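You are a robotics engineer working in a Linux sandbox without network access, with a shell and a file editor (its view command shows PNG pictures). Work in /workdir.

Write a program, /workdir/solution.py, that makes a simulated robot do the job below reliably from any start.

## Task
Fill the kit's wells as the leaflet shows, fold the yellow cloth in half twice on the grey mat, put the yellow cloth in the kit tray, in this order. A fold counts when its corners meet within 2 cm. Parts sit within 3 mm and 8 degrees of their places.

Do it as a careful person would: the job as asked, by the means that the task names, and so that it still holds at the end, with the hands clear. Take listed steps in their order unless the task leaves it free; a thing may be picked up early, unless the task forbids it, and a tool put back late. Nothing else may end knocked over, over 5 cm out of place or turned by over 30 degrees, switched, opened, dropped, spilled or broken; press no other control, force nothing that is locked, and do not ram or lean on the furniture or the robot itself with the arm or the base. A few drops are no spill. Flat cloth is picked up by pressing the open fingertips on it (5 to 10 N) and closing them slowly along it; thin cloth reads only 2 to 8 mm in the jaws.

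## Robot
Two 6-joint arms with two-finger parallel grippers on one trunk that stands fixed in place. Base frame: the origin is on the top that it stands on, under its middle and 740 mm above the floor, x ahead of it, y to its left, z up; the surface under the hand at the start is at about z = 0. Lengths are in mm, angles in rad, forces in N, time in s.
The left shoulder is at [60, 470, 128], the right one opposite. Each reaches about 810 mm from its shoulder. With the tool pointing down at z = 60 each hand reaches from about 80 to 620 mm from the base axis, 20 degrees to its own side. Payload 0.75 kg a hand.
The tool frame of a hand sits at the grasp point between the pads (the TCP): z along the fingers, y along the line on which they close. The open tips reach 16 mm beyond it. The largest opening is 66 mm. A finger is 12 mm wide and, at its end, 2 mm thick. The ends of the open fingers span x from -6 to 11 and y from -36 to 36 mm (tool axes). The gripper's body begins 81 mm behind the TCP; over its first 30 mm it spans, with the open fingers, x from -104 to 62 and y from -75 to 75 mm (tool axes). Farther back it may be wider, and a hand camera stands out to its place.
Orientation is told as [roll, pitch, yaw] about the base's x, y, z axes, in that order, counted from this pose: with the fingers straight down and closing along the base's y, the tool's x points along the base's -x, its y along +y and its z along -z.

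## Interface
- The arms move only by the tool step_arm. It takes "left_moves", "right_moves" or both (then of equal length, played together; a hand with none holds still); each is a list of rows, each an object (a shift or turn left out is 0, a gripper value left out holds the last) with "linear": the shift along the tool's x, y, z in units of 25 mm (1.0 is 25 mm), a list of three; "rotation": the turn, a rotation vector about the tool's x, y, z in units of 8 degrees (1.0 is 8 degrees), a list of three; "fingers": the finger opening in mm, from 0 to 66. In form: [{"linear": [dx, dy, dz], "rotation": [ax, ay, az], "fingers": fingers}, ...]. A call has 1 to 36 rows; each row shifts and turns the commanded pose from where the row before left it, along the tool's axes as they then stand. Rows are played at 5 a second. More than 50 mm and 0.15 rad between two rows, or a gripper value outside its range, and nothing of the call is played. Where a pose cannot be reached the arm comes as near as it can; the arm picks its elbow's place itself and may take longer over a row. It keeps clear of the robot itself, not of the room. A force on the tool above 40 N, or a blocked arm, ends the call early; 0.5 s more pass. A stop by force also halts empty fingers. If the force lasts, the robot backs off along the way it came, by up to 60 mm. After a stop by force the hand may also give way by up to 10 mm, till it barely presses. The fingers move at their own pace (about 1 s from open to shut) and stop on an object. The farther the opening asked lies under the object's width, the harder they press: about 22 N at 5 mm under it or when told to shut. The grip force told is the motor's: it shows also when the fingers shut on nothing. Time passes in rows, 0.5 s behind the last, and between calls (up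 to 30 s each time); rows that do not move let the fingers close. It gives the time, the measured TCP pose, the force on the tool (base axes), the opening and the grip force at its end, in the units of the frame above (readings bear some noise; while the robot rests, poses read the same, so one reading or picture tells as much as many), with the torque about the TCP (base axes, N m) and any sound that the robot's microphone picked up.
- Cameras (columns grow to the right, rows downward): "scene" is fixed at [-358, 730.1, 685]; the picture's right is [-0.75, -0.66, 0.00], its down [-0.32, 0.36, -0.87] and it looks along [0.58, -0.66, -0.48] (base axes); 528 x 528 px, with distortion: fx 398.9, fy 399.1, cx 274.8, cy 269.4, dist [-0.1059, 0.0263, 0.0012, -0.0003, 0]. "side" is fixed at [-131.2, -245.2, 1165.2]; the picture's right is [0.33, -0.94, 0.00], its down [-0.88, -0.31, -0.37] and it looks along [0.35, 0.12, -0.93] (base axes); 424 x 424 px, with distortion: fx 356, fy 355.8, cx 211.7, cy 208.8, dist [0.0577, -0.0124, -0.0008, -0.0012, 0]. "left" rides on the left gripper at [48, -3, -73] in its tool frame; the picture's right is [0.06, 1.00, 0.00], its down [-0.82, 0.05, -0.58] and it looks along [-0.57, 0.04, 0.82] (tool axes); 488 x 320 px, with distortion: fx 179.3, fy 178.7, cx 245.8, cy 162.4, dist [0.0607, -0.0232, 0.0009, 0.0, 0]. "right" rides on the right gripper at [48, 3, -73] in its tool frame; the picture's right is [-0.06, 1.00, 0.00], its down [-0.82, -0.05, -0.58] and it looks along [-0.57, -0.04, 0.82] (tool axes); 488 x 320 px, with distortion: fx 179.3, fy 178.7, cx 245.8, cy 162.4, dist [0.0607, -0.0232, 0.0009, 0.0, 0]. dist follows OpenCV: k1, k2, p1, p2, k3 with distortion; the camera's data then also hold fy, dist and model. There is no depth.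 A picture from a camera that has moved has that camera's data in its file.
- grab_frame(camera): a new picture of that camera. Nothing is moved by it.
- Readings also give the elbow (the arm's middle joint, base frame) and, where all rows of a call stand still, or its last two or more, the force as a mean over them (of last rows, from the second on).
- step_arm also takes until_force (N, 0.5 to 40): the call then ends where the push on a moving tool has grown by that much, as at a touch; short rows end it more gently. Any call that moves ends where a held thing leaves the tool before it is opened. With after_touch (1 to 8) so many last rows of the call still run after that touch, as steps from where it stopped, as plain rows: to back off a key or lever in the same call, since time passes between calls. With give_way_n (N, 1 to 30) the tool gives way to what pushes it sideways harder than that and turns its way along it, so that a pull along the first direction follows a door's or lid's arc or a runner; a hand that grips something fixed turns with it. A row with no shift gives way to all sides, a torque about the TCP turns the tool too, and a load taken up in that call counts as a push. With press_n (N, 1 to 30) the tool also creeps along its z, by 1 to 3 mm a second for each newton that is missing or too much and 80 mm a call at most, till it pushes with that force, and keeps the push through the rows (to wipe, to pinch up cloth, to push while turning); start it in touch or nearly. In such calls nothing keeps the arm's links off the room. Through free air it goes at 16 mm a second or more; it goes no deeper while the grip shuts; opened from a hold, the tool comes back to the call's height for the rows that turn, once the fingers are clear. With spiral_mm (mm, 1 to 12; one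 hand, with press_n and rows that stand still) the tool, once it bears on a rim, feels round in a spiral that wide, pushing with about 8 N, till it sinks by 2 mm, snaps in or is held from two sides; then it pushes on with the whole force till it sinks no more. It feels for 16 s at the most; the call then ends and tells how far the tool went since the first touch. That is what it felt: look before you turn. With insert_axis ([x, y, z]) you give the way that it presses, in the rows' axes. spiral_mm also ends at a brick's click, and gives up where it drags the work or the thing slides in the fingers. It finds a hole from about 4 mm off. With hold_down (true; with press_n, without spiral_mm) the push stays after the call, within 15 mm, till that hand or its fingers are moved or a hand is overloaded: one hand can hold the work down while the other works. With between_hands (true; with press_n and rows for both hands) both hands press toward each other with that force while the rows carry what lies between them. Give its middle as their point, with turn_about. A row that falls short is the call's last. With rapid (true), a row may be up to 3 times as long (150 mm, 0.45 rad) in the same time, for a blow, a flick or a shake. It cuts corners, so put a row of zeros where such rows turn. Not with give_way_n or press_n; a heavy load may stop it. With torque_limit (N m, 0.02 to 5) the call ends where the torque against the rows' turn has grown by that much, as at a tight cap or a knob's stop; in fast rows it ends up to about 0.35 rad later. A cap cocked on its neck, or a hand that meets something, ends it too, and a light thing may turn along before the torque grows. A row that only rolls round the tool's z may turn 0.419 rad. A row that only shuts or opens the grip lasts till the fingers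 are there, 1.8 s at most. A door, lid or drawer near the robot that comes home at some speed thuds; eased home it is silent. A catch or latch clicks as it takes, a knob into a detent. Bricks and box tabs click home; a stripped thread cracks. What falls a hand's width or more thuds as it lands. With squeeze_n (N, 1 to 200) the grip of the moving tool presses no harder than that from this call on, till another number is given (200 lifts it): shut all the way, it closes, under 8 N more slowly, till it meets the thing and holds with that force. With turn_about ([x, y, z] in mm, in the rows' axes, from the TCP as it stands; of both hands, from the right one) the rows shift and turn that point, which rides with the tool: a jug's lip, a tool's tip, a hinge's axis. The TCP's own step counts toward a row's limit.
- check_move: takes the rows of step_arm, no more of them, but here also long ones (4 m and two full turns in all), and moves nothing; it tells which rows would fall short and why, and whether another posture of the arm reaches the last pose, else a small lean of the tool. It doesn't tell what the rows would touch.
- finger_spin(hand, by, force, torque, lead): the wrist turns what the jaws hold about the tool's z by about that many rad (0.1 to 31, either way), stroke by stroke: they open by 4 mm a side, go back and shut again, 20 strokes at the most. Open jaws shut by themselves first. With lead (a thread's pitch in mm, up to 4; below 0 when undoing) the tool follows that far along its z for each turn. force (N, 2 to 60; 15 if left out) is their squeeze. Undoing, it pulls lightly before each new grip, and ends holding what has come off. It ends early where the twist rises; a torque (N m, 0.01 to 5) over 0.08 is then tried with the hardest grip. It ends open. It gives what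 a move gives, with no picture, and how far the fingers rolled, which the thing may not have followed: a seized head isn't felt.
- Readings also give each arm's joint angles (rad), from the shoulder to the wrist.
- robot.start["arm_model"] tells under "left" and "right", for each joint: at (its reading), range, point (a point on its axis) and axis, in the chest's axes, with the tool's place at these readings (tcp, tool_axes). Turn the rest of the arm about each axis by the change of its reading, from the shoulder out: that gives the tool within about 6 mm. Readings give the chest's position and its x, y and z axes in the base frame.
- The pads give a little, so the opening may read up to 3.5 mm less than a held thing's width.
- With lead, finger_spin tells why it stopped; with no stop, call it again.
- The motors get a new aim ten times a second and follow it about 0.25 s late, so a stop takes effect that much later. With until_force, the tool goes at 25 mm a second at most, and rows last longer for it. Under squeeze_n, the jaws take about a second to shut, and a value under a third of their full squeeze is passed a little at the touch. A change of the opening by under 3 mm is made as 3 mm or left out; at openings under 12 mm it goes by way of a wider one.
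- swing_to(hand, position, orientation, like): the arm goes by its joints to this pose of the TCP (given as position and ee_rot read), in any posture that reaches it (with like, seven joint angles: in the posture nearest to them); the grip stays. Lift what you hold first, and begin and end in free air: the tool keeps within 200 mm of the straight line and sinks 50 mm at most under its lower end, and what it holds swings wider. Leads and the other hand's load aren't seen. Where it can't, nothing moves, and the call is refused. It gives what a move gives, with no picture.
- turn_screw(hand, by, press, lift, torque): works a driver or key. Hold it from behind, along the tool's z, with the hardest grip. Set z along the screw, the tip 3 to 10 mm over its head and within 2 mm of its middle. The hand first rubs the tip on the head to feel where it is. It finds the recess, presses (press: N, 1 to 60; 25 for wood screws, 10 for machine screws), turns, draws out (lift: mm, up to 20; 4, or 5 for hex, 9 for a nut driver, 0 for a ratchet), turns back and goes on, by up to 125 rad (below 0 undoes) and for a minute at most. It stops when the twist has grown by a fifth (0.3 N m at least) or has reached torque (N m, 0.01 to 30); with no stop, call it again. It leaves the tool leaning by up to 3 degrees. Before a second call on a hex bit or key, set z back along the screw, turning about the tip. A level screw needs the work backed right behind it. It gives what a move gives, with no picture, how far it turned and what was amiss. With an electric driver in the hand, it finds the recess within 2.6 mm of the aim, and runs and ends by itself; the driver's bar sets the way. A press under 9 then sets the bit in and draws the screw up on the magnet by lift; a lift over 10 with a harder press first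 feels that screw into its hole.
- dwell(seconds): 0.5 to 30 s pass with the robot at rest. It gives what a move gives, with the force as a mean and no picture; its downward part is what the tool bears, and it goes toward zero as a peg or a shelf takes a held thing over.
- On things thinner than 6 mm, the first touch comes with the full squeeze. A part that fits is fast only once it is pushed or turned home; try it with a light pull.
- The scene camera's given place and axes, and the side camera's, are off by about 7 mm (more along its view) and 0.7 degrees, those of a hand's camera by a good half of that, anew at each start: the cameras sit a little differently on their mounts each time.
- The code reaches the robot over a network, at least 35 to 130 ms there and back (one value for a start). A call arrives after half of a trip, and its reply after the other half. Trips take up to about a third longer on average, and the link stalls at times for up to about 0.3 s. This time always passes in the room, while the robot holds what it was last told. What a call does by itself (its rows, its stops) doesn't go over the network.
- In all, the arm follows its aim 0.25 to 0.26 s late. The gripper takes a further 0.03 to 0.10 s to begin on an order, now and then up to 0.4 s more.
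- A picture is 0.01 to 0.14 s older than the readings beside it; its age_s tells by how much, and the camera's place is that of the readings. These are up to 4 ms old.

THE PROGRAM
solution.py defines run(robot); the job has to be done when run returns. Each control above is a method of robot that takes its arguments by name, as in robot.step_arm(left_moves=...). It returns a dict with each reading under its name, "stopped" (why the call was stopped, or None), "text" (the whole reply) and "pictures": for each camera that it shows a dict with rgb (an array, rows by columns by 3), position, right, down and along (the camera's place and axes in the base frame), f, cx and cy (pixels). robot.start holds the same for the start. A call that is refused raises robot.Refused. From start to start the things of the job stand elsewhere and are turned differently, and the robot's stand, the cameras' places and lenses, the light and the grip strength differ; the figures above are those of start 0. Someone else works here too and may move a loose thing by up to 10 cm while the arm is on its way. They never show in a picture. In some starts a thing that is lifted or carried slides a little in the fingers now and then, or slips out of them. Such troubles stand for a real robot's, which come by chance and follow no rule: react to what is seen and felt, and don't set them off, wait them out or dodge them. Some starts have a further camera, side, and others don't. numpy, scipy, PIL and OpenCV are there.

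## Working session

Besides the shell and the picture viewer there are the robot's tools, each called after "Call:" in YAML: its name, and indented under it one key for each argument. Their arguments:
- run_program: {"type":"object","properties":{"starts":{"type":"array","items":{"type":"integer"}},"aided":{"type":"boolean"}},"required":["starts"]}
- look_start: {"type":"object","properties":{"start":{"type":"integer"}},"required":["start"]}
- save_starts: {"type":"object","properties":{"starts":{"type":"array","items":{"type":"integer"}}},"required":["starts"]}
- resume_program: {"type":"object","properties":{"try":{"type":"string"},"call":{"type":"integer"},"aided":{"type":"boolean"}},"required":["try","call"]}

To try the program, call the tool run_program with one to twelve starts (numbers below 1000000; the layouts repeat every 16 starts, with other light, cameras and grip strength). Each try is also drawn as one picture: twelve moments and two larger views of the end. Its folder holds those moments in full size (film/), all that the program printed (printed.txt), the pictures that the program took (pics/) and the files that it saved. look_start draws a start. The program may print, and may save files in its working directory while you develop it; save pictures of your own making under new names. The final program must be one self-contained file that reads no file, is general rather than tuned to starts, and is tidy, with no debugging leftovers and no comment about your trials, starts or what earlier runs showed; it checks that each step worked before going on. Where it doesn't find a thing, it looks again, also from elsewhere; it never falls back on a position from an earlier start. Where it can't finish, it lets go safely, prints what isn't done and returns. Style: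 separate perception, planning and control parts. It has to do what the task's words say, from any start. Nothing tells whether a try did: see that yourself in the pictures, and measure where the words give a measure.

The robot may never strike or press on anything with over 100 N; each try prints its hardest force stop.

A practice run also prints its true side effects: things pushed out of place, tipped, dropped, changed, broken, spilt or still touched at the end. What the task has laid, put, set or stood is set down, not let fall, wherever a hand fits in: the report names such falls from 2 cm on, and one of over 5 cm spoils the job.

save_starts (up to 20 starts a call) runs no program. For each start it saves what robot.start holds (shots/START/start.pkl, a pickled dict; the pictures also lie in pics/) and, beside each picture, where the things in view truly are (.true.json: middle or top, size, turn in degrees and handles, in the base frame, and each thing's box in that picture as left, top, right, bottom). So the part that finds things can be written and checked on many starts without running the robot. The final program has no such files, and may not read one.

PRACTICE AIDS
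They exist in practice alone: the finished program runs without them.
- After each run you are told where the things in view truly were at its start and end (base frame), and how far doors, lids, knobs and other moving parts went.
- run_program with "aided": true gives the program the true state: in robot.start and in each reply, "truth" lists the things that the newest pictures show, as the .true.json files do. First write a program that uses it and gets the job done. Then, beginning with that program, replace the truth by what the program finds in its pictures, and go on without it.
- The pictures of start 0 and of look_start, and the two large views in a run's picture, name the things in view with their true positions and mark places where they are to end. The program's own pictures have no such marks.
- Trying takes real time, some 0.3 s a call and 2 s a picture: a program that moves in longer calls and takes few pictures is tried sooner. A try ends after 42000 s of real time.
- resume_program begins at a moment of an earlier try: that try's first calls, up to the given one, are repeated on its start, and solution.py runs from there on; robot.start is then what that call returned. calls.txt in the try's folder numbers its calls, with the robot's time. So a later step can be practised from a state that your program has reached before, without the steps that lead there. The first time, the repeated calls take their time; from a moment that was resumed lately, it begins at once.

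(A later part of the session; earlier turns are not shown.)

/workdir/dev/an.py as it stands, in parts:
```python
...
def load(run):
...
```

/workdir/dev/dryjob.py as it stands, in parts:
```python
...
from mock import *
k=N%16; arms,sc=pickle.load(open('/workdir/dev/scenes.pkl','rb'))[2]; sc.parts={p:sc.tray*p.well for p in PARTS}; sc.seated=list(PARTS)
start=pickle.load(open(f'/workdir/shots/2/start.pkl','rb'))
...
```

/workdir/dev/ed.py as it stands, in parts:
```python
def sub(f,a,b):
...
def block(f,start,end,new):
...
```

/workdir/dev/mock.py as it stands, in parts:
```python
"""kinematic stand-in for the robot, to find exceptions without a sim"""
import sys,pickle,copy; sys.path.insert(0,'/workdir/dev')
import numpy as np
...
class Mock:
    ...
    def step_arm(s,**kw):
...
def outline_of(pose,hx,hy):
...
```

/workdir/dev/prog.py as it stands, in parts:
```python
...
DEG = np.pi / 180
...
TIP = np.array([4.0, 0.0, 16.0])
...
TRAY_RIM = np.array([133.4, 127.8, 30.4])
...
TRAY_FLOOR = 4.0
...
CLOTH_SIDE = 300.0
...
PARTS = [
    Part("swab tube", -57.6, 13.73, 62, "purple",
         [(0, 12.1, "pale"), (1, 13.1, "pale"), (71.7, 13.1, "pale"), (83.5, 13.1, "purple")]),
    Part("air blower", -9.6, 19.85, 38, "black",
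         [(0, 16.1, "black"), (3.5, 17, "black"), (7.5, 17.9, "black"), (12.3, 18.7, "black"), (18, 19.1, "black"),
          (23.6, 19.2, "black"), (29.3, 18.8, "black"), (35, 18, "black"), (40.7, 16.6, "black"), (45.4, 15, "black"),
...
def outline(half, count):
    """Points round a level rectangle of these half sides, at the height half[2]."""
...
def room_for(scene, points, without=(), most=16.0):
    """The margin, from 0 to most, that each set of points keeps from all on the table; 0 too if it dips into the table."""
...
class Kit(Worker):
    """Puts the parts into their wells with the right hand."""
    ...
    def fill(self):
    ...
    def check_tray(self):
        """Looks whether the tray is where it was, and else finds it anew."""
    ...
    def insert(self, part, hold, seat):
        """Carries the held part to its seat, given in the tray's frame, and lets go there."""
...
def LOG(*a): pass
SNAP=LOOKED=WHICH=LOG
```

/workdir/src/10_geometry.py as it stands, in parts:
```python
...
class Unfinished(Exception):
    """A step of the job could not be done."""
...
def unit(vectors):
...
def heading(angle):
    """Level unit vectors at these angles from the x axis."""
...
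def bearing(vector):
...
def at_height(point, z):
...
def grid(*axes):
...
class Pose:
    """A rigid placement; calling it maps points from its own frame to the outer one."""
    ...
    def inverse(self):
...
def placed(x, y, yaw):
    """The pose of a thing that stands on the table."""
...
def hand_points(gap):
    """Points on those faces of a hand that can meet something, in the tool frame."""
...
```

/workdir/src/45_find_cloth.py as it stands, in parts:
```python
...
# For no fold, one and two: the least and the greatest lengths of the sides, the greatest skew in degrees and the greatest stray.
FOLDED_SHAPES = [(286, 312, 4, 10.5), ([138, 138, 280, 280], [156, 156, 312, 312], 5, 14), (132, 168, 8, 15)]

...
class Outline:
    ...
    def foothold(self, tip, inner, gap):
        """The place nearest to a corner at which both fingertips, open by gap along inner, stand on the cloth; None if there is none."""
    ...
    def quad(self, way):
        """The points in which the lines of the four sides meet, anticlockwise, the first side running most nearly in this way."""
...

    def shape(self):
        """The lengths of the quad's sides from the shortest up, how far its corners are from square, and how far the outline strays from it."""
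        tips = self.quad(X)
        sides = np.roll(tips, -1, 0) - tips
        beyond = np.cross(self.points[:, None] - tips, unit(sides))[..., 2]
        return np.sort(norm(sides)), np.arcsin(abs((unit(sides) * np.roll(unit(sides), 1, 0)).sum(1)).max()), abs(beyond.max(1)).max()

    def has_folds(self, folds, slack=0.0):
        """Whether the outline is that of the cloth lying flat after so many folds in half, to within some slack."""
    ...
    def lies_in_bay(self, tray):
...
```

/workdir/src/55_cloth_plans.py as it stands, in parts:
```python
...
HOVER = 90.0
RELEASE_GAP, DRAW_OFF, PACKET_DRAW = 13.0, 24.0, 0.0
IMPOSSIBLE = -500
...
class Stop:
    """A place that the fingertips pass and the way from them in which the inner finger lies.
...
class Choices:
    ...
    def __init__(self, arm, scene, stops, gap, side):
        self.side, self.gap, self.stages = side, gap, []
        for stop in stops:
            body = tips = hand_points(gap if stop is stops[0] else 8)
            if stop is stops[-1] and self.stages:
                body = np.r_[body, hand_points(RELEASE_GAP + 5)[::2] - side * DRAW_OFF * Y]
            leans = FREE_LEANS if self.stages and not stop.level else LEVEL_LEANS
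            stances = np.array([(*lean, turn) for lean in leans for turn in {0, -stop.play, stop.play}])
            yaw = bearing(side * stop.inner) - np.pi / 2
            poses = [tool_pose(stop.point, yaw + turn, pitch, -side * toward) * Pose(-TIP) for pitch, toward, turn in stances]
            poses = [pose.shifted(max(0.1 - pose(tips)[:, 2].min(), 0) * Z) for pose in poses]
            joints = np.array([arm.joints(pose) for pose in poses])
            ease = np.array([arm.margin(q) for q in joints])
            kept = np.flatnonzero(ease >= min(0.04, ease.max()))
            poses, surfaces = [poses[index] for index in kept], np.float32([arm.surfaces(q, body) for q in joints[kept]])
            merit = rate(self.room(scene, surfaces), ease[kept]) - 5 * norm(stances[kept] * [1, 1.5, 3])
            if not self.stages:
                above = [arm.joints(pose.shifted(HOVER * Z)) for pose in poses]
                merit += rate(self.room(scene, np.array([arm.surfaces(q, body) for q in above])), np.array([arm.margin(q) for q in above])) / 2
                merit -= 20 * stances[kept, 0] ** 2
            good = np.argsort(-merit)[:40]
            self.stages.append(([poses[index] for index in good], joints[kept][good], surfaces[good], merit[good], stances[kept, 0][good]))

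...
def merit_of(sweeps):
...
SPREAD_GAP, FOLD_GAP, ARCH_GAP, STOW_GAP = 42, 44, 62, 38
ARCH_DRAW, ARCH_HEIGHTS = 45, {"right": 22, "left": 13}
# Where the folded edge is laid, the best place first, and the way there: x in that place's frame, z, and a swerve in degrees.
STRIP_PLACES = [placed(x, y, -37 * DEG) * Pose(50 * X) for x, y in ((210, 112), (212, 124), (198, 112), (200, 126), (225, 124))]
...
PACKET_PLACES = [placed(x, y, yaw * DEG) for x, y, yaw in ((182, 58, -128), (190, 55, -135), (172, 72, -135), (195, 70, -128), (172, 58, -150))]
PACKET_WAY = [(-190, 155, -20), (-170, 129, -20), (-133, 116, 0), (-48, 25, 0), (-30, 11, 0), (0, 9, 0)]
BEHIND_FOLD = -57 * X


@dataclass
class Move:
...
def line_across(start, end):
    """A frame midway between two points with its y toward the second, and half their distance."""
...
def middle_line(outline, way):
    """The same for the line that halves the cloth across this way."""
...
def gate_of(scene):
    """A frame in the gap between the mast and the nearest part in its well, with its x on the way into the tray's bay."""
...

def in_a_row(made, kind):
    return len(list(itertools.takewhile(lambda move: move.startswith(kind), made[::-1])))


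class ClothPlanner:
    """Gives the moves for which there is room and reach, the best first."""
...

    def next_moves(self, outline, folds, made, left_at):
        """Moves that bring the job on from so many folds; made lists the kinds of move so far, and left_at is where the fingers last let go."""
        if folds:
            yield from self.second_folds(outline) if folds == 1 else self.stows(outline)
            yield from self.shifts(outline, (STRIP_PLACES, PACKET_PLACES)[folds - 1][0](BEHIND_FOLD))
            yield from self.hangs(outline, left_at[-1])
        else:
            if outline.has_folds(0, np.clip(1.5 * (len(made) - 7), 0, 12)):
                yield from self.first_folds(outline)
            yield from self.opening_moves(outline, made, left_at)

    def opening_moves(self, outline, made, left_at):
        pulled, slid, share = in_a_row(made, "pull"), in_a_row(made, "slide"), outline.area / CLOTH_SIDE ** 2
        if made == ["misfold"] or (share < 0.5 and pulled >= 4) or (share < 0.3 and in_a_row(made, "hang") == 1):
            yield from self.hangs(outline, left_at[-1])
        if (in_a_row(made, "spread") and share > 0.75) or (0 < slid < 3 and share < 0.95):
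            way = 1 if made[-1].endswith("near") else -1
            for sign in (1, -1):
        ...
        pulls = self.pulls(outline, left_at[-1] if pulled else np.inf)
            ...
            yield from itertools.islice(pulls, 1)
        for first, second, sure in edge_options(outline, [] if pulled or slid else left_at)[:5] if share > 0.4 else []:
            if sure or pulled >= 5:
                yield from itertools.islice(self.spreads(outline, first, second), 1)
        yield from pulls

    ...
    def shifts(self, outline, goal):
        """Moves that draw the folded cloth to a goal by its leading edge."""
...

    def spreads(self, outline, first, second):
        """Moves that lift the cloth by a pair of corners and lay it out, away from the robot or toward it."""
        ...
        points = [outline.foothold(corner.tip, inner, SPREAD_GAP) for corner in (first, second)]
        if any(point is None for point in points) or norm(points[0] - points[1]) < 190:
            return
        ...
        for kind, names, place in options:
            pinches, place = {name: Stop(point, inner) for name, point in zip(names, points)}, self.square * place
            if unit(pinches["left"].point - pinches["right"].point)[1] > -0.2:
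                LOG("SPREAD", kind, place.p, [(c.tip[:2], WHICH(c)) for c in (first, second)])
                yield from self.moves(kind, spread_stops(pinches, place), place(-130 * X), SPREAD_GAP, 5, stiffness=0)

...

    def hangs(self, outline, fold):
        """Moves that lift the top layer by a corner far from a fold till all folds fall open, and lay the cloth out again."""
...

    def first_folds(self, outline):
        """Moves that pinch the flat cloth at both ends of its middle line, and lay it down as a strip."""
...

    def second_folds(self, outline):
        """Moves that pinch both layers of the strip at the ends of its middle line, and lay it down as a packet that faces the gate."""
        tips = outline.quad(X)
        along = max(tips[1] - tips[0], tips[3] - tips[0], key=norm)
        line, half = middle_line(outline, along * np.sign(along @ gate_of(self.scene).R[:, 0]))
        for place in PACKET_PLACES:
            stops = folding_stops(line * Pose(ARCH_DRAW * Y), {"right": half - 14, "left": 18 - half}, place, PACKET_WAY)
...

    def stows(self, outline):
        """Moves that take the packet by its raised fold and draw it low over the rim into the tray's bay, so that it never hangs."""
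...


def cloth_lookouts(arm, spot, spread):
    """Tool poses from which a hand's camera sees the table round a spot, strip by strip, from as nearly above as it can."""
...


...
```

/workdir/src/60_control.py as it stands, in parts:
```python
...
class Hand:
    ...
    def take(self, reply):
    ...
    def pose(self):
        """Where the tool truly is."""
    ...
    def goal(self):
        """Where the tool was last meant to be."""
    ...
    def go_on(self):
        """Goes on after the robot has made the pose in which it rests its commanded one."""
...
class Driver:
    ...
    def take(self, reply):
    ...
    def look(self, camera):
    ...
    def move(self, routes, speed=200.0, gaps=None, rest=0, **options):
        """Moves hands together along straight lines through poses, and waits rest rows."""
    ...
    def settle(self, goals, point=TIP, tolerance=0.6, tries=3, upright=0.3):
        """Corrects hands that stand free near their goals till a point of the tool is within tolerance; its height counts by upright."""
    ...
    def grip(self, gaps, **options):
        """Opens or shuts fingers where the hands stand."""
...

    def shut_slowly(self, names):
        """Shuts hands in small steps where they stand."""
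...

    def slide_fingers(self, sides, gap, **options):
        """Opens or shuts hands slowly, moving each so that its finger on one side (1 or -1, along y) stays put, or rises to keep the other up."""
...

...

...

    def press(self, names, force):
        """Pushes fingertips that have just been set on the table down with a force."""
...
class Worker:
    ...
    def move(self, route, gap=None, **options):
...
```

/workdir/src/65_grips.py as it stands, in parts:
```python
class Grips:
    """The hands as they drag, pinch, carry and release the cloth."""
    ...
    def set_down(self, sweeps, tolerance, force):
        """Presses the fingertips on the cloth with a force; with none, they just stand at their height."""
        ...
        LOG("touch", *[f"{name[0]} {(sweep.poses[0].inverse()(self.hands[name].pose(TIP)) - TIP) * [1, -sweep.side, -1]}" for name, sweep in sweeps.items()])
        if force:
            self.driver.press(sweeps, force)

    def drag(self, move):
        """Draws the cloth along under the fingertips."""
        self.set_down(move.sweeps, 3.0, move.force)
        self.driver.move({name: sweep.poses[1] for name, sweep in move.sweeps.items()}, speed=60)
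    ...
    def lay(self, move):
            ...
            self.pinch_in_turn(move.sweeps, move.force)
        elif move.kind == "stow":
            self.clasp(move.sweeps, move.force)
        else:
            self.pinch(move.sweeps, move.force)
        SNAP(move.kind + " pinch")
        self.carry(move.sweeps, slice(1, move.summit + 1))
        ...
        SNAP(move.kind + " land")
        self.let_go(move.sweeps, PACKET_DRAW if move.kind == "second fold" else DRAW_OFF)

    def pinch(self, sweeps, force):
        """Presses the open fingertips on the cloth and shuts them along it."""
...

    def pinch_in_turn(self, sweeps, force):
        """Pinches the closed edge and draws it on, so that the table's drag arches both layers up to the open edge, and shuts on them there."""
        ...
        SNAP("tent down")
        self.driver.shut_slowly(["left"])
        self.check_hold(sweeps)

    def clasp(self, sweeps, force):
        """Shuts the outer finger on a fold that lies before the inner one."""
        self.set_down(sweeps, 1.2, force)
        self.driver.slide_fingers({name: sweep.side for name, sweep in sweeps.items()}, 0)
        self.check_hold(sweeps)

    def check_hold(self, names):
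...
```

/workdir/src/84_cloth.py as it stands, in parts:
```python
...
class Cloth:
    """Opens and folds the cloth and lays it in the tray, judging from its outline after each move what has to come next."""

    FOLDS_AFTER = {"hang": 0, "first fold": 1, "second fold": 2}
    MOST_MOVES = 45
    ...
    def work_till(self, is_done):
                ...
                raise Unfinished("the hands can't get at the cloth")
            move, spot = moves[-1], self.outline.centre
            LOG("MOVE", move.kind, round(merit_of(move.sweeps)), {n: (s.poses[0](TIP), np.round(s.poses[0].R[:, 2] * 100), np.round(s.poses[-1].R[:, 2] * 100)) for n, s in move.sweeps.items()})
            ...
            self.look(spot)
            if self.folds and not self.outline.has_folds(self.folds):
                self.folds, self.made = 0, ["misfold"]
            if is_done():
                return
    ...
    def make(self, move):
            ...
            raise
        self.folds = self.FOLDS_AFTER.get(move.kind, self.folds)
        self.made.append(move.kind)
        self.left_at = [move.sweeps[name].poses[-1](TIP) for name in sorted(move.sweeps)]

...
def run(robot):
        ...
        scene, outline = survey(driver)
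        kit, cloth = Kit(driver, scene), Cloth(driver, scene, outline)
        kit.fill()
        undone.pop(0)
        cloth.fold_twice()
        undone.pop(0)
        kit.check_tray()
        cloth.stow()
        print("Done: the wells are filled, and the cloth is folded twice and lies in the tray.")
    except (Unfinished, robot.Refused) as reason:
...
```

```bash
cd /workdir && cat > /tmp/e.py <<'EOF'
import sys; sys.path.insert(0,'/workdir/dev')
from ed import *
f='55_cloth_plans.py'
sub(f,"RELEASE_GAP, DRAW_OFF, PACKET_DRAW = 13.0, 24.0, 0.0","RELEASE_GAP, DRAW_OFF, PACKET_DRAW = 13.0, 24.0, 14.0")
sub(f,"""            poses = [pose.shifted(max(0.1 - pose(tips)[:, 2].min(), 0) * Z) for pose in poses]
""","""            lowest = 0.1 if self.stages else stop.point[2] + 0.1
            poses = [pose.shifted(max(lowest - pose(tips)[:, 2].min(), 0) * Z) for pose in poses]
""")
sub(f,"""ARCH_DRAW, ARCH_HEIGHTS = 45, {"right": 22, "left": 13}
""","""ARCH_DRAW, ARCH_HEIGHTS, ARCH_SINK = 45, {"right": 22, "left": 13}, 0
LAYER = 3.0
SMOOTH = True
""")
block(f,"    def next_moves(","        if (in_a_row(made, \"spread\")",'''    def next_moves(self, outline, folds, spoilt, made, left_at):
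        """Moves that bring the job on from so many folds, or undo spoilt ones.

        made lists the kinds of move so far, and left_at is where the fingers last let go.
        """
        if spoilt:
            is_strip = outline.shape()[0][-1] > 0.75 * CLOTH_SIDE
            yield from self.openings(outline) if is_strip else self.peels(outline)
            yield from self.shifts(outline, OPENING_PLACE)
        elif folds:
            yield from self.second_folds(outline) if folds == 1 else self.stows(outline) if in_a_row(made, "smooth") or not SMOOTH else self.smoothings(outline)
            yield from self.shifts(outline, (STRIP_PLACES, PACKET_PLACES)[folds - 1][0](BEHIND_FOLD))
        elif outline.has_folds(0, np.clip(1.5 * (len(made) - 7), 0, 12)):
            yield from self.first_folds(outline)
        if spoilt or not folds:
            yield from self.opening_moves(outline, made, left_at)

    def opening_moves(self, outline, made, left_at):
        pulled, slid, share = in_a_row(made, "pull"), in_a_row(made, "slide"), outline.area / CLOTH_SIDE ** 2
''')
sub(f,"""[:5] if share > 0.4 else []:
            if sure or pulled >= 5:
                yield from itertools.islice(self.spreads(outline, first, second), 1)""","""[:5]:
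            if (sure and share > 0.4) or pulled >= 5:
                LOG("EDGE", sure, [(c.tip[:2], WHICH(c)) for c in (first, second)])
                yield from itertools.islice(self.spreads(outline, [first.tip, second.tip], 0 if sure else 3), 1)""")
block(f,"    def spreads(","        if any(point is None",'''    def spreads(self, outline, tips, layers):
        """Moves that lift the cloth by a pair of corners and lay it out, away from the robot or toward it.

        Where there may be several layers, they skim the top one, a little farther in.
        """
        inner = np.cross(Z, unit(tips[1] - tips[0]))
        points = [outline.foothold(tip, inner, SPREAD_GAP + 14 * bool(layers)) for tip in tips]
''')
sub(f,"""            pinches, place = {name: Stop(point, inner) for name, point in zip(names, points)}, self.square * place
""","""            pinches = {name: Stop(point + skimming(layers), inner, 15 * DEG * bool(layers)) for name, point in zip(names, points)}
            place = self.square * place
""")
sub(f,"""                LOG("SPREAD", kind, place.p, [(c.tip[:2], WHICH(c)) for c in (first, second)])
""","")
sub(f,"SPREAD_GAP, 5, stiffness=0)","SPREAD_GAP, 0 if layers else 5, stiffness=0)")
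block(f,"    def hangs(","    def first_folds(",'''    def openings(self, outline):
        """Moves that spread a strip out again by the corners of its top layer."""
        along = outline.long_way(Y)
        left, right = outline.quad(np.cross(Z, along))[1:3]
        return itertools.islice(self.spreads(outline, [left - 26 * along, right + 26 * along], 2), 1)

    def peels(self, outline):
        """Moves that skim the packet's top layer at its free end and draw it away from the fold, which so rolls open."""
        gate, tray = gate_of(self.scene), self.scene.tray
        in_tray = (abs(tray.inverse()(outline.centre)) < TRAY_RIM).all()
        end = line_across(*outline.quad(-tray.R[:, 1] if in_tray else gate.R[:, 0])[[0, 3]])[0]
        start = end([42, 0, TRAY_FLOOR * in_tray]) + skimming(4)
        if in_tray:
            via = [Stop(gate([x, 0, 62]), gate.R[:, 0], 15 * DEG) for x in (40, -25)]
            options = [(via, gate * Pose(x * X)) for x in (-240, -210, -180)]
        else:
            ways = heading(bearing(-end.R[:, 0]) + np.array([25, 35, 45, 55]) * DEG)
            options = [([], placed(*(start + 310 * way)[:2], bearing(-way))) for way in ways]
            options = [option for option in options if room_for(self.scene, option[1](grid(np.arange(-50, 300, 10), [-80, 80], [8]))) > 8]
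        for via, place in options:
            stops = [Stop(start, end.R[:, 0], 15 * DEG), Stop(start + end.R @ [-15, 0, 38], end.R[:, 0], 15 * DEG)] + via
            stops += [Stop(place([x, 0, z]), place.R[:, 0], 15 * DEG) for x, z in ((-25, 45), (0, 10))]
            yield from self.moves("peel", {"right" if in_tray else "left": stops}, place(110 * X), SPREAD_GAP, 0)

''')
sub(f,"""        tips = outline.quad(X)
        along = max(tips[1] - tips[0], tips[3] - tips[0], key=norm)
        line, half = middle_line(outline, along * np.sign(along @ gate_of(self.scene).R[:, 0]))
""","""        line, half = middle_line(outline, outline.long_way(gate_of(self.scene).R[:, 0]))
""")
block(f,"    def stows(","def cloth_lookouts",'''    def clasps(self, kind, outline, way, middle):
        """Moves that take the packet by its raised fold and draw it along a way, so low that it never hangs."""
        tips = outline.quad(gate_of(self.scene).R[:, 0])
        back, edge = (tips[0] + tips[3]) / 2, line_across(*tips[1:3])[0]
        for deeper, height, force in ((0, 5, 0), (8, 0, 7), (8, 0, 9)):
            point = edge([edge.inverse()(back)[0] + 124 + (STOW_GAP - deeper) / 2, 0, height])
            stops = [Stop(point, -edge.R[:, 0]), Stop(point + edge.R @ [5, 0, 25], -edge.R[:, 0])] + way
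            yield from self.moves(kind, {"right": stops}, middle, STOW_GAP + deeper, force)

    def smoothings(self, outline):
        """Moves that draw the packet a little way over the mat, so that its layers even out and tucked corners open."""
        gate = gate_of(self.scene)
        place = placed(*gate(-SMOOTH_AT * X)[:2], bearing(gate(-SMOOTH_AT * X) - outline.centre))
        way = [Stop(place([x, 0, z]), -place.R[:, 0], 12 * DEG, level=z < 20) for x, z in ((-20, 28), (0, 10))]
        return self.clasps("smooth", outline, way, place(BEHIND_FOLD))

    def stows(self, outline):
        """Moves that draw the packet over the rim into the tray's bay."""
        gate, tray = gate_of(self.scene), self.scene.tray
        way = [Stop(gate([x, 0, z]), -gate.R[:, 0]) for x, z in ((-25, 53), (40, 58))]
        way += [Stop(tray(point), tray.R @ heading(turn * DEG), level=point[2] < 40) for point, turn in
                (((-42, 55, 58), 75), ((-38, -10, 48), 90), ((-34, -42, 30), 90), ((-32, -62, TRAY_FLOOR + 10), 90))]
        return self.clasps("stow", outline, way, at_height(tray(-32 * X), 0))


''')
sub(f,"BEHIND_FOLD = -57 * X\n","BEHIND_FOLD = -57 * X\nOPENING_PLACE = np.array([230.0, 140.0, 0.0])\nSMOOTH_AT = 50\n")
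sub(f,"def in_a_row(",'''def skimming(layers):
    """How far above the table the fingertips begin to feel for the top one of so many layers."""
    return (layers + 0.4 * bool(layers)) * LAYER * Z


def in_a_row(''')
f='45_find_cloth.py'
sub(f,"    def shape(self):",'''    def long_way(self, toward):
        """The way in which the quad's longer sides run, the one of the two that leads more toward another."""
        tips = self.quad(X)
        along = unit(max(tips[[1, 2]].sum(0) - tips[[0, 3]].sum(0), tips[[2, 3]].sum(0) - tips[[0, 1]].sum(0), key=norm))
        return along * np.sign(along @ toward)

    def shape(self):''')
sub(f,"(132, 168, 8, 15)]","(134, 158.5, 4.7, 7)]")
f='60_control.py'
block(f,"    def shut_slowly(","    def slide_fingers(",'''    def shut_slowly(self, names, last=0):
        """Shuts hands in small steps where they stand, to a last opening."""
        first = max(self.hands[name].gap for name in names)
        rows = [{"fingers": float(gap)} for gap in np.r_[np.linspace(first, max(last, 13), 2 + int((first - last) / 7))[1:], last, last]]
        if self.take(self.robot.step_arm(**{name + "_moves": rows for name in names}))["stopped"]:
            for name in names:
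                self.hands[name].go_on()
            self.slide_fingers(dict.fromkeys(names, 0), last)

''')
f='65_grips.py'
sub(f,"""        if force:
            self.driver.press(sweeps, force)
""","""        if force:
            self.driver.press(sweeps, force)
        else:
            self.driver.settle({name: sweep.poses[0] for name, sweep in sweeps.items()}, tolerance=1.6, upright=1.6)
            LOG("stands", *[f"{name[0]} {self.hands[name].pose(TIP) - sweep.poses[0](TIP)}" for name, sweep in sweeps.items()])
""")
sub(f,"""        elif move.kind == "stow":
            self.clasp(move.sweeps, move.force)
        else:
            self.pinch(move.sweeps, move.force)
""","""        elif move.kind in ("smooth", "stow"):
            self.clasp(move.sweeps, move.force)
        elif move.force:
            self.pinch(move.sweeps, move.force)
        else:
            self.skim(move.sweeps)
""")
sub(f,"""PACKET_DRAW if move.kind == "second fold" else DRAW_OFF)""","""PACKET_DRAW if move.kind in ("second fold", "smooth") else DRAW_OFF)
        SNAP(move.kind + " left")""")
sub(f,"    def pinch_in_turn(",'''    def skim(self, sweeps):
        """Shuts the fingers a little lower each time till they catch something, which so is the top layer alone."""
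        self.set_down(sweeps, 1.0, 0)
        goals = {name: sweep.poses[0] for name, sweep in sweeps.items()}
        while goals:
            self.driver.shut_slowly(goals)
            LOG("skim", *[f"{name[0]} z {self.hands[name].pose(hand_points(8))[:, 2].min():.1f} gap {self.hands[name].gap}" for name in goals])
            goals = {name: goal.shifted(-LAYER / 2 * Z) for name, goal in goals.items() if self.hands[name].gap < 0.7 and goal(TIP)[2] > 0}
            if goals:
                self.driver.grip({name: sweeps[name].gap for name in goals})
                self.driver.settle(goals, tolerance=1.6, upright=2)
        self.check_hold(sweeps)

    def pinch_in_turn(''')
sub(f,"""        self.driver.shut_slowly(["left"])
""","""        if ARCH_SINK:
            self.driver.shut_slowly(["left"], 26)
            self.driver.settle({"left": left.poses[1].shifted(-ARCH_SINK * Z)}, tolerance=1.5, tries=2, upright=1)
            SNAP("tent sunk")
        self.driver.shut_slowly(["left"])
""")
sub(f,"""        self.set_down(sweeps, 1.2, force)
""","""        self.set_down(sweeps, 1.2, force)
        SNAP("clasp down")
""")
f='84_cloth.py'
block(f,"    FOLDS_AFTER","            move, spot = moves[-1]",'''    FOLDS_AFTER = {"pull": 0, "spread away": 0, "spread near": 0, "first fold": 1, "peel": 1, "second fold": 2}
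    MOST_MOVES = 80

    def __init__(self, driver, scene, outline):
        self.driver, self.scene, self.outline = driver, scene, outline
        self.grips, self.planner = Grips(driver, scene), ClothPlanner(driver.arms, scene)
        self.folds, self.spoilt, self.made, self.left_at = 0, False, [], []
        self.moves_left = self.MOST_MOVES
        self.look(outline.centre)

    def fold_twice(self):
        self.work_till(lambda: self.folds == 2 and not self.spoilt and (in_a_row(self.made, "smooth") or not SMOOTH))

    def stow(self):
        """Lays the packet in the tray, and tells whether its folds have held."""
        self.work_till(lambda: self.spoilt or self.outline.lies_in_bay(self.scene.tray))
        return not self.spoilt

    def work_till(self, is_done):
        failures, shifted = 0, False
        while self.moves_left:
            self.moves_left -= 1
            moves = list(itertools.islice(self.planner.next_moves(self.outline, self.folds, self.spoilt, self.made, self.left_at), failures + 1))
            if not moves:
                raise Unfinished("the hands can't get at the cloth")
''')
sub(f,"""            if self.folds and not self.outline.has_folds(self.folds):
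                self.folds, self.made = 0, ["misfold"]
""","""            self.spoilt = self.folds > 0 and (self.spoilt or not self.outline.has_folds(self.folds))
""")
sub(f,"""        self.folds = self.FOLDS_AFTER.get(move.kind, self.folds)
        self.made.append(move.kind)
""","""        self.folds = self.FOLDS_AFTER.get(move.kind, self.folds)
        self.made = [move.kind] if self.spoilt else self.made + [move.kind]
""")
sub(f,"""        kit, cloth = Kit(driver, scene), Cloth(driver, scene, outline)
        kit.fill()
        undone.pop(0)
        cloth.fold_twice()
        undone.pop(0)
        kit.check_tray()
        cloth.stow()
""","""        kit = Kit(driver, scene)
        kit.fill()
        undone.pop(0)
        cloth, stowed = Cloth(driver, scene, outline), False
        while not stowed:
            cloth.fold_twice()
            kit.check_tray()
            stowed = cloth.stow()
""")
EOF
python3 /tmp/e.py && python3 dev/build.py && cat > /tmp/t.py <<'EOF'
import sys; sys.path.insert(0,'/workdir/dev')
from mock import *
import time
np.set_printoptions(precision=0,suppress=True,linewidth=200)
S=pickle.load(open('/workdir/dev/scenes.pkl','rb')); print(len(S),type(S))
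def show(tag,gen):
    t=time.time(); m=next(iter(gen),None)
    print('  ',tag,None if m is None else (m.kind,round(merit_of(m.sweeps)),{n:(s.poses[0](TIP),np.round(s.poses[0].R[:,2]*100),s.poses[-1](TIP),np.round(s.poses[-1].R[:,2]*100)) for n,s in m.sweeps.items()}).__repr__().replace('array',''),round(time.time()-t,1)); return m
for k in map(int,sys.argv[1:]):
    arms,sc=S[k]; sc.parts={p:sc.tray*p.well for p in PARTS}; sc.seated=list(PARTS); pl=ClothPlanner(arms,sc); g=gate_of(sc)
    print(k,'gate',g.p,round(bearing(g.R[:,0])/DEG),'leaflet',sc.leaflet.p)
    packet=outline_of(PACKET_PLACES[0]*Pose(-48*X),75,74)
    m=show('smooth',pl.smoothings(packet)); a,b=[m.sweeps['right'].poses[i](TIP) for i in (-2,-1)]
    p2=outline_of(placed(*b[:2],bearing(b-a))*Pose(-62*X),74,74)
    show('stow',pl.stows(p2)); show('peel',pl.peels(packet)); show('peel2',pl.peels(p2)); show('peel tray',pl.peels(outline_of(sc.tray*Pose([-32,0,0]),74,74)))
    show('open',pl.openings(outline_of(STRIP_PLACES[0]*Pose(-54*X),74,148)))
    for x,y,h in ((297,304,80),(260,250,85),(230,140,64),(230,140,80),(200,70,60)):
        show(f'open {x} {y} {h}',pl.next_moves(outline_of(placed(x,y,h*DEG),148,76),1,True,['peel'],[np.zeros(3)]))
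EOF
python3 /tmp/t.py 2 8 5
```

```text
15 <class 'dict'>
2 gate [127. -70.   0.] -119 leaflet [497.  30.   0.]
   smooth ('smooth', -5, {'right': (([170.,  42.,   6.]), ([ 10.,  -8., -99.]), ([151., -26.,  10.]), ([ 11.,  -5., -99.]))}) 0.5
   stow ('stow', -19, {'right': (([149., -32.,   6.]), ([ 11.,  -5., -99.]), ([  90., -282.,   14.]), ([   0.,    0., -100.]))}) 0.6
   peel ('peel', -5, {'left': (([232., 122.,  13.]), ([   0.,    0., -100.]), ([302., 424.,  10.]), ([   0.,    0., -100.]))}) 0.7
   peel2 None 0.0
   peel tray ('peel', -18, {'right': (([  91., -188.,   17.]), ([   0.,    0., -100.]), ([243., 141.,  10.]), ([ 15.,  27., -95.]))}) 0.9
   open ('spread near', -59, {'right': (([103.,  40.,   8.]), ([ -7., -10., -99.]), ([95., 83.,  6.]), ([   0.,    0., -100.])), 'left': (([249., 235.,   7.]), ([   0.,    0., -100.]), ([ 95., 327.,   6.]), ([-62.,  27., -74.]))}) 1.7
   open 297 304 80 ('spread near', -77, {'right': (([236., 190.,  10.]), ([  8.,  46., -88.]), ([95., 83.,  6.]), ([-31.,   0., -95.])), 'left': (([278., 431.,   7.]), ([   0.,    0., -100.]), ([ 95., 327.,   6.]), ([  0.,  24., -97.]))}) 1.5
   open 260 250 85 ('spread near', -61, {'left': (([230., 375.,   7.]), ([   0.,    0., -100.]), ([ 95., 327.,   6.]), ([  0.,  24., -97.])), 'right': (([209., 132.,   9.]), ([  3.,  36., -93.]), ([95., 83.,  6.]), ([-62.,  49., -62.]))}) 1.5
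   open 230 140 64 ('spread near', -57, {'right': (([140.,  48.,   7.]), ([   0.,    0., -100.]), ([95., 83.,  6.]), ([   0.,    0., -100.])), 'left': (([247., 267.,   7.]), ([   0.,    0., -100.]), ([ 95., 327.,   6.]), ([-62.,  27., -74.]))}) 1.7
   open 230 140 80 ('spread near', -55, {'right': (([169.,  26.,   7.]), ([   0.,    0., -100.]), ([95., 83.,  6.]), ([   0.,    0., -100.])), 'left': (([211., 267.,   7.]), ([   0.,    0., -100.]), ([ 95., 327.,   6.]), ([-62.,  27., -74.]))}) 1.7
   open 200 70 60 ('spread near', -65, {'right': (([104., -15.,   9.]), ([-17., -17., -97.]), ([95., 83.,  6.]), ([   0.,    0., -100.])), 'left': (([226., 196.,   7.]), ([   0.,    0., -100.]), ([ 95., 327.,   6.]), ([-62.,  27., -74.]))}) 2.3
8 gate [101. -71.   0.] -125 leaflet [475. -70.   0.]
   smooth ('smooth', -6, {'right': (([170.,  42.,   5.]), ([   0.,    0., -100.]), ([130., -30.,  10.]), ([   0.,    0., -100.]))}) 0.3
   stow ('stow', -26, {'right': (([126., -36.,   6.]), ([ 10.,  -7., -99.]), ([  42., -282.,   14.]), ([   0.,    0., -100.]))}) 0.4
   peel ('peel', -5, {'left': (([232., 122.,  13.]), ([   0.,    0., -100.]), ([302., 424.,  10.]), ([   0.,    0., -100.]))}) 0.6
   peel2 None 0.0
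   peel tray ('peel', -15, {'right': (([  42., -188.,   17.]), ([   0.,    0., -100.]), ([239., 126.,  10.]), ([ 18.,  25., -95.]))}) 1.0
   open ('spread near', -60, {'left': (([249., 235.,   9.]), ([-21., -29., -93.]), ([ 85., 317.,   6.]), ([  0.,  12., -99.])), 'right': (([103.,  40.,   8.]), ([ -7., -10., -99.]), ([85., 73.,  6.]), ([-62.,  27., -74.]))}) 4.5
   open 297 304 80 ('shift', -2, {'left': (([249., 187.,   0.]), ([   0.,    0., -100.]), ([182.,  23.,   0.]), ([   0.,    0., -100.]))}) 0.4
   open 260 250 85 ('spread near', -64, {'left': (([230., 375.,   7.]), ([   0.,    0., -100.]), ([ 75., 327.,   6.]), ([  0.,  24., -97.])), 'right': (([209., 132.,   9.]), ([ -6.,  35., -93.]), ([75., 83.,  6.]), ([-62.,   0., -79.]))}) 1.7
   open 230 140 64 ('spread near', -56, {'left': (([247., 267.,   7.]), ([   0.,    0., -100.]), ([ 85., 317.,   6.]), ([  0.,  12., -99.])), 'right': (([140.,  48.,   9.]), ([ 11.,  22., -97.]), ([85., 73.,  6.]), ([-62.,  27., -74.]))}) 3.5
   open 230 140 80 ('spread near', -54, {'left': (([211., 267.,   7.]), ([   0.,    0., -100.]), ([ 85., 317.,   6.]), ([  0.,  12., -99.])), 'right': (([169.,  26.,   9.]), ([  4.,  24., -97.]), ([85., 73.,  6.]), ([-62.,  27., -74.]))}) 3.6
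   open 200 70 60 ('spread near', -70, {'left': (([226., 196.,  10.]), ([-23., -41., -88.]), ([ 85., 317.,   6.]), ([  0.,  12., -99.])), 'right': (([104., -15.,   9.]), ([-17., -17., -97.]), ([85., 73.,  6.]), ([-62.,  27., -74.]))}) 3.7
5 gate [128. -70.   0.] -118 leaflet [ 527. -130.    0.]
   smooth ('smooth', -5, {'right': (([170.,  42.,   6.]), ([ 10.,  -8., -99.]), ([152., -26.,  10.]), ([ 11.,  -5., -99.]))}) 0.3
   stow ('stow', -20, {'right': (([149., -32.,   6.]), ([ 11.,  -5., -99.]), ([  93., -283.,   14.]), ([   0.,    0., -100.]))}) 0.4
   peel ('peel', -5, {'left': (([232., 122.,  13.]), ([   0.,    0., -100.]), ([302., 424.,  10.]), ([   0.,    0., -100.]))}) 0.5
   peel2 None 0.0
   peel tray ('peel', -18, {'right': (([  94., -189.,   17.]), ([   0.,    0., -100.]), ([243., 141.,  10.]), ([ 15.,  27., -95.]))}) 0.8
   open ('spread near', -58, {'left': (([249., 235.,   7.]), ([   0.,    0., -100.]), ([100., 327.,   6.]), ([-31.,  45., -84.])), 'right': (([103.,  40.,   8.]), ([ -7., -10., -99.]), ([100.,  83.,   6.]), ([-62.,  27., -74.]))}) 1.7
   open 297 304 80 ('shift', -2, {'left': (([249., 187.,   0.]), ([   0.,    0., -100.]), ([182.,  23.,   0.]), ([   0.,    0., -100.]))}) 0.4
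   open 260 250 85 ('spread near', -62, {'left': (([230., 375.,   7.]), ([   0.,    0., -100.]), ([100., 327.,   6.]), ([  0.,  24., -97.])), 'right': (([209., 132.,   9.]), ([ -6.,  35., -93.]), ([100.,  83.,   6.]), ([-62.,  27., -74.]))}) 1.6
   open 230 140 64 ('spread near', -62, {'left': (([247., 267.,   7.]), ([   0.,    0., -100.]), ([100., 327.,   6.]), ([  0.,  24., -97.])), 'right': (([140.,  48.,   9.]), ([ 11.,  22., -97.]), ([100.,  83.,   6.]), ([-62.,  49., -62.]))}) 2.1
   open 230 140 80 ('spread near', -59, {'left': (([211., 267.,   8.]), ([ -2., -12., -99.]), ([100., 327.,   6.]), ([  0.,  24., -97.])), 'right': (([169.,  26.,   8.]), ([  2.,  12., -99.]), ([100.,  83.,   6.]), ([-62.,  49., -62.]))}) 2.3
   open 200 70 60 ('spread near', -65, {'left': (([226., 196.,   8.]), ([ -6., -11., -99.]), ([100., 327.,   6.]), ([-31.,  45., -84.])), 'right': (([104., -15.,   9.]), ([-17., -17., -97.]), ([100.,  83.,   6.]), ([-62.,  27., -74.]))}) 2.5
```

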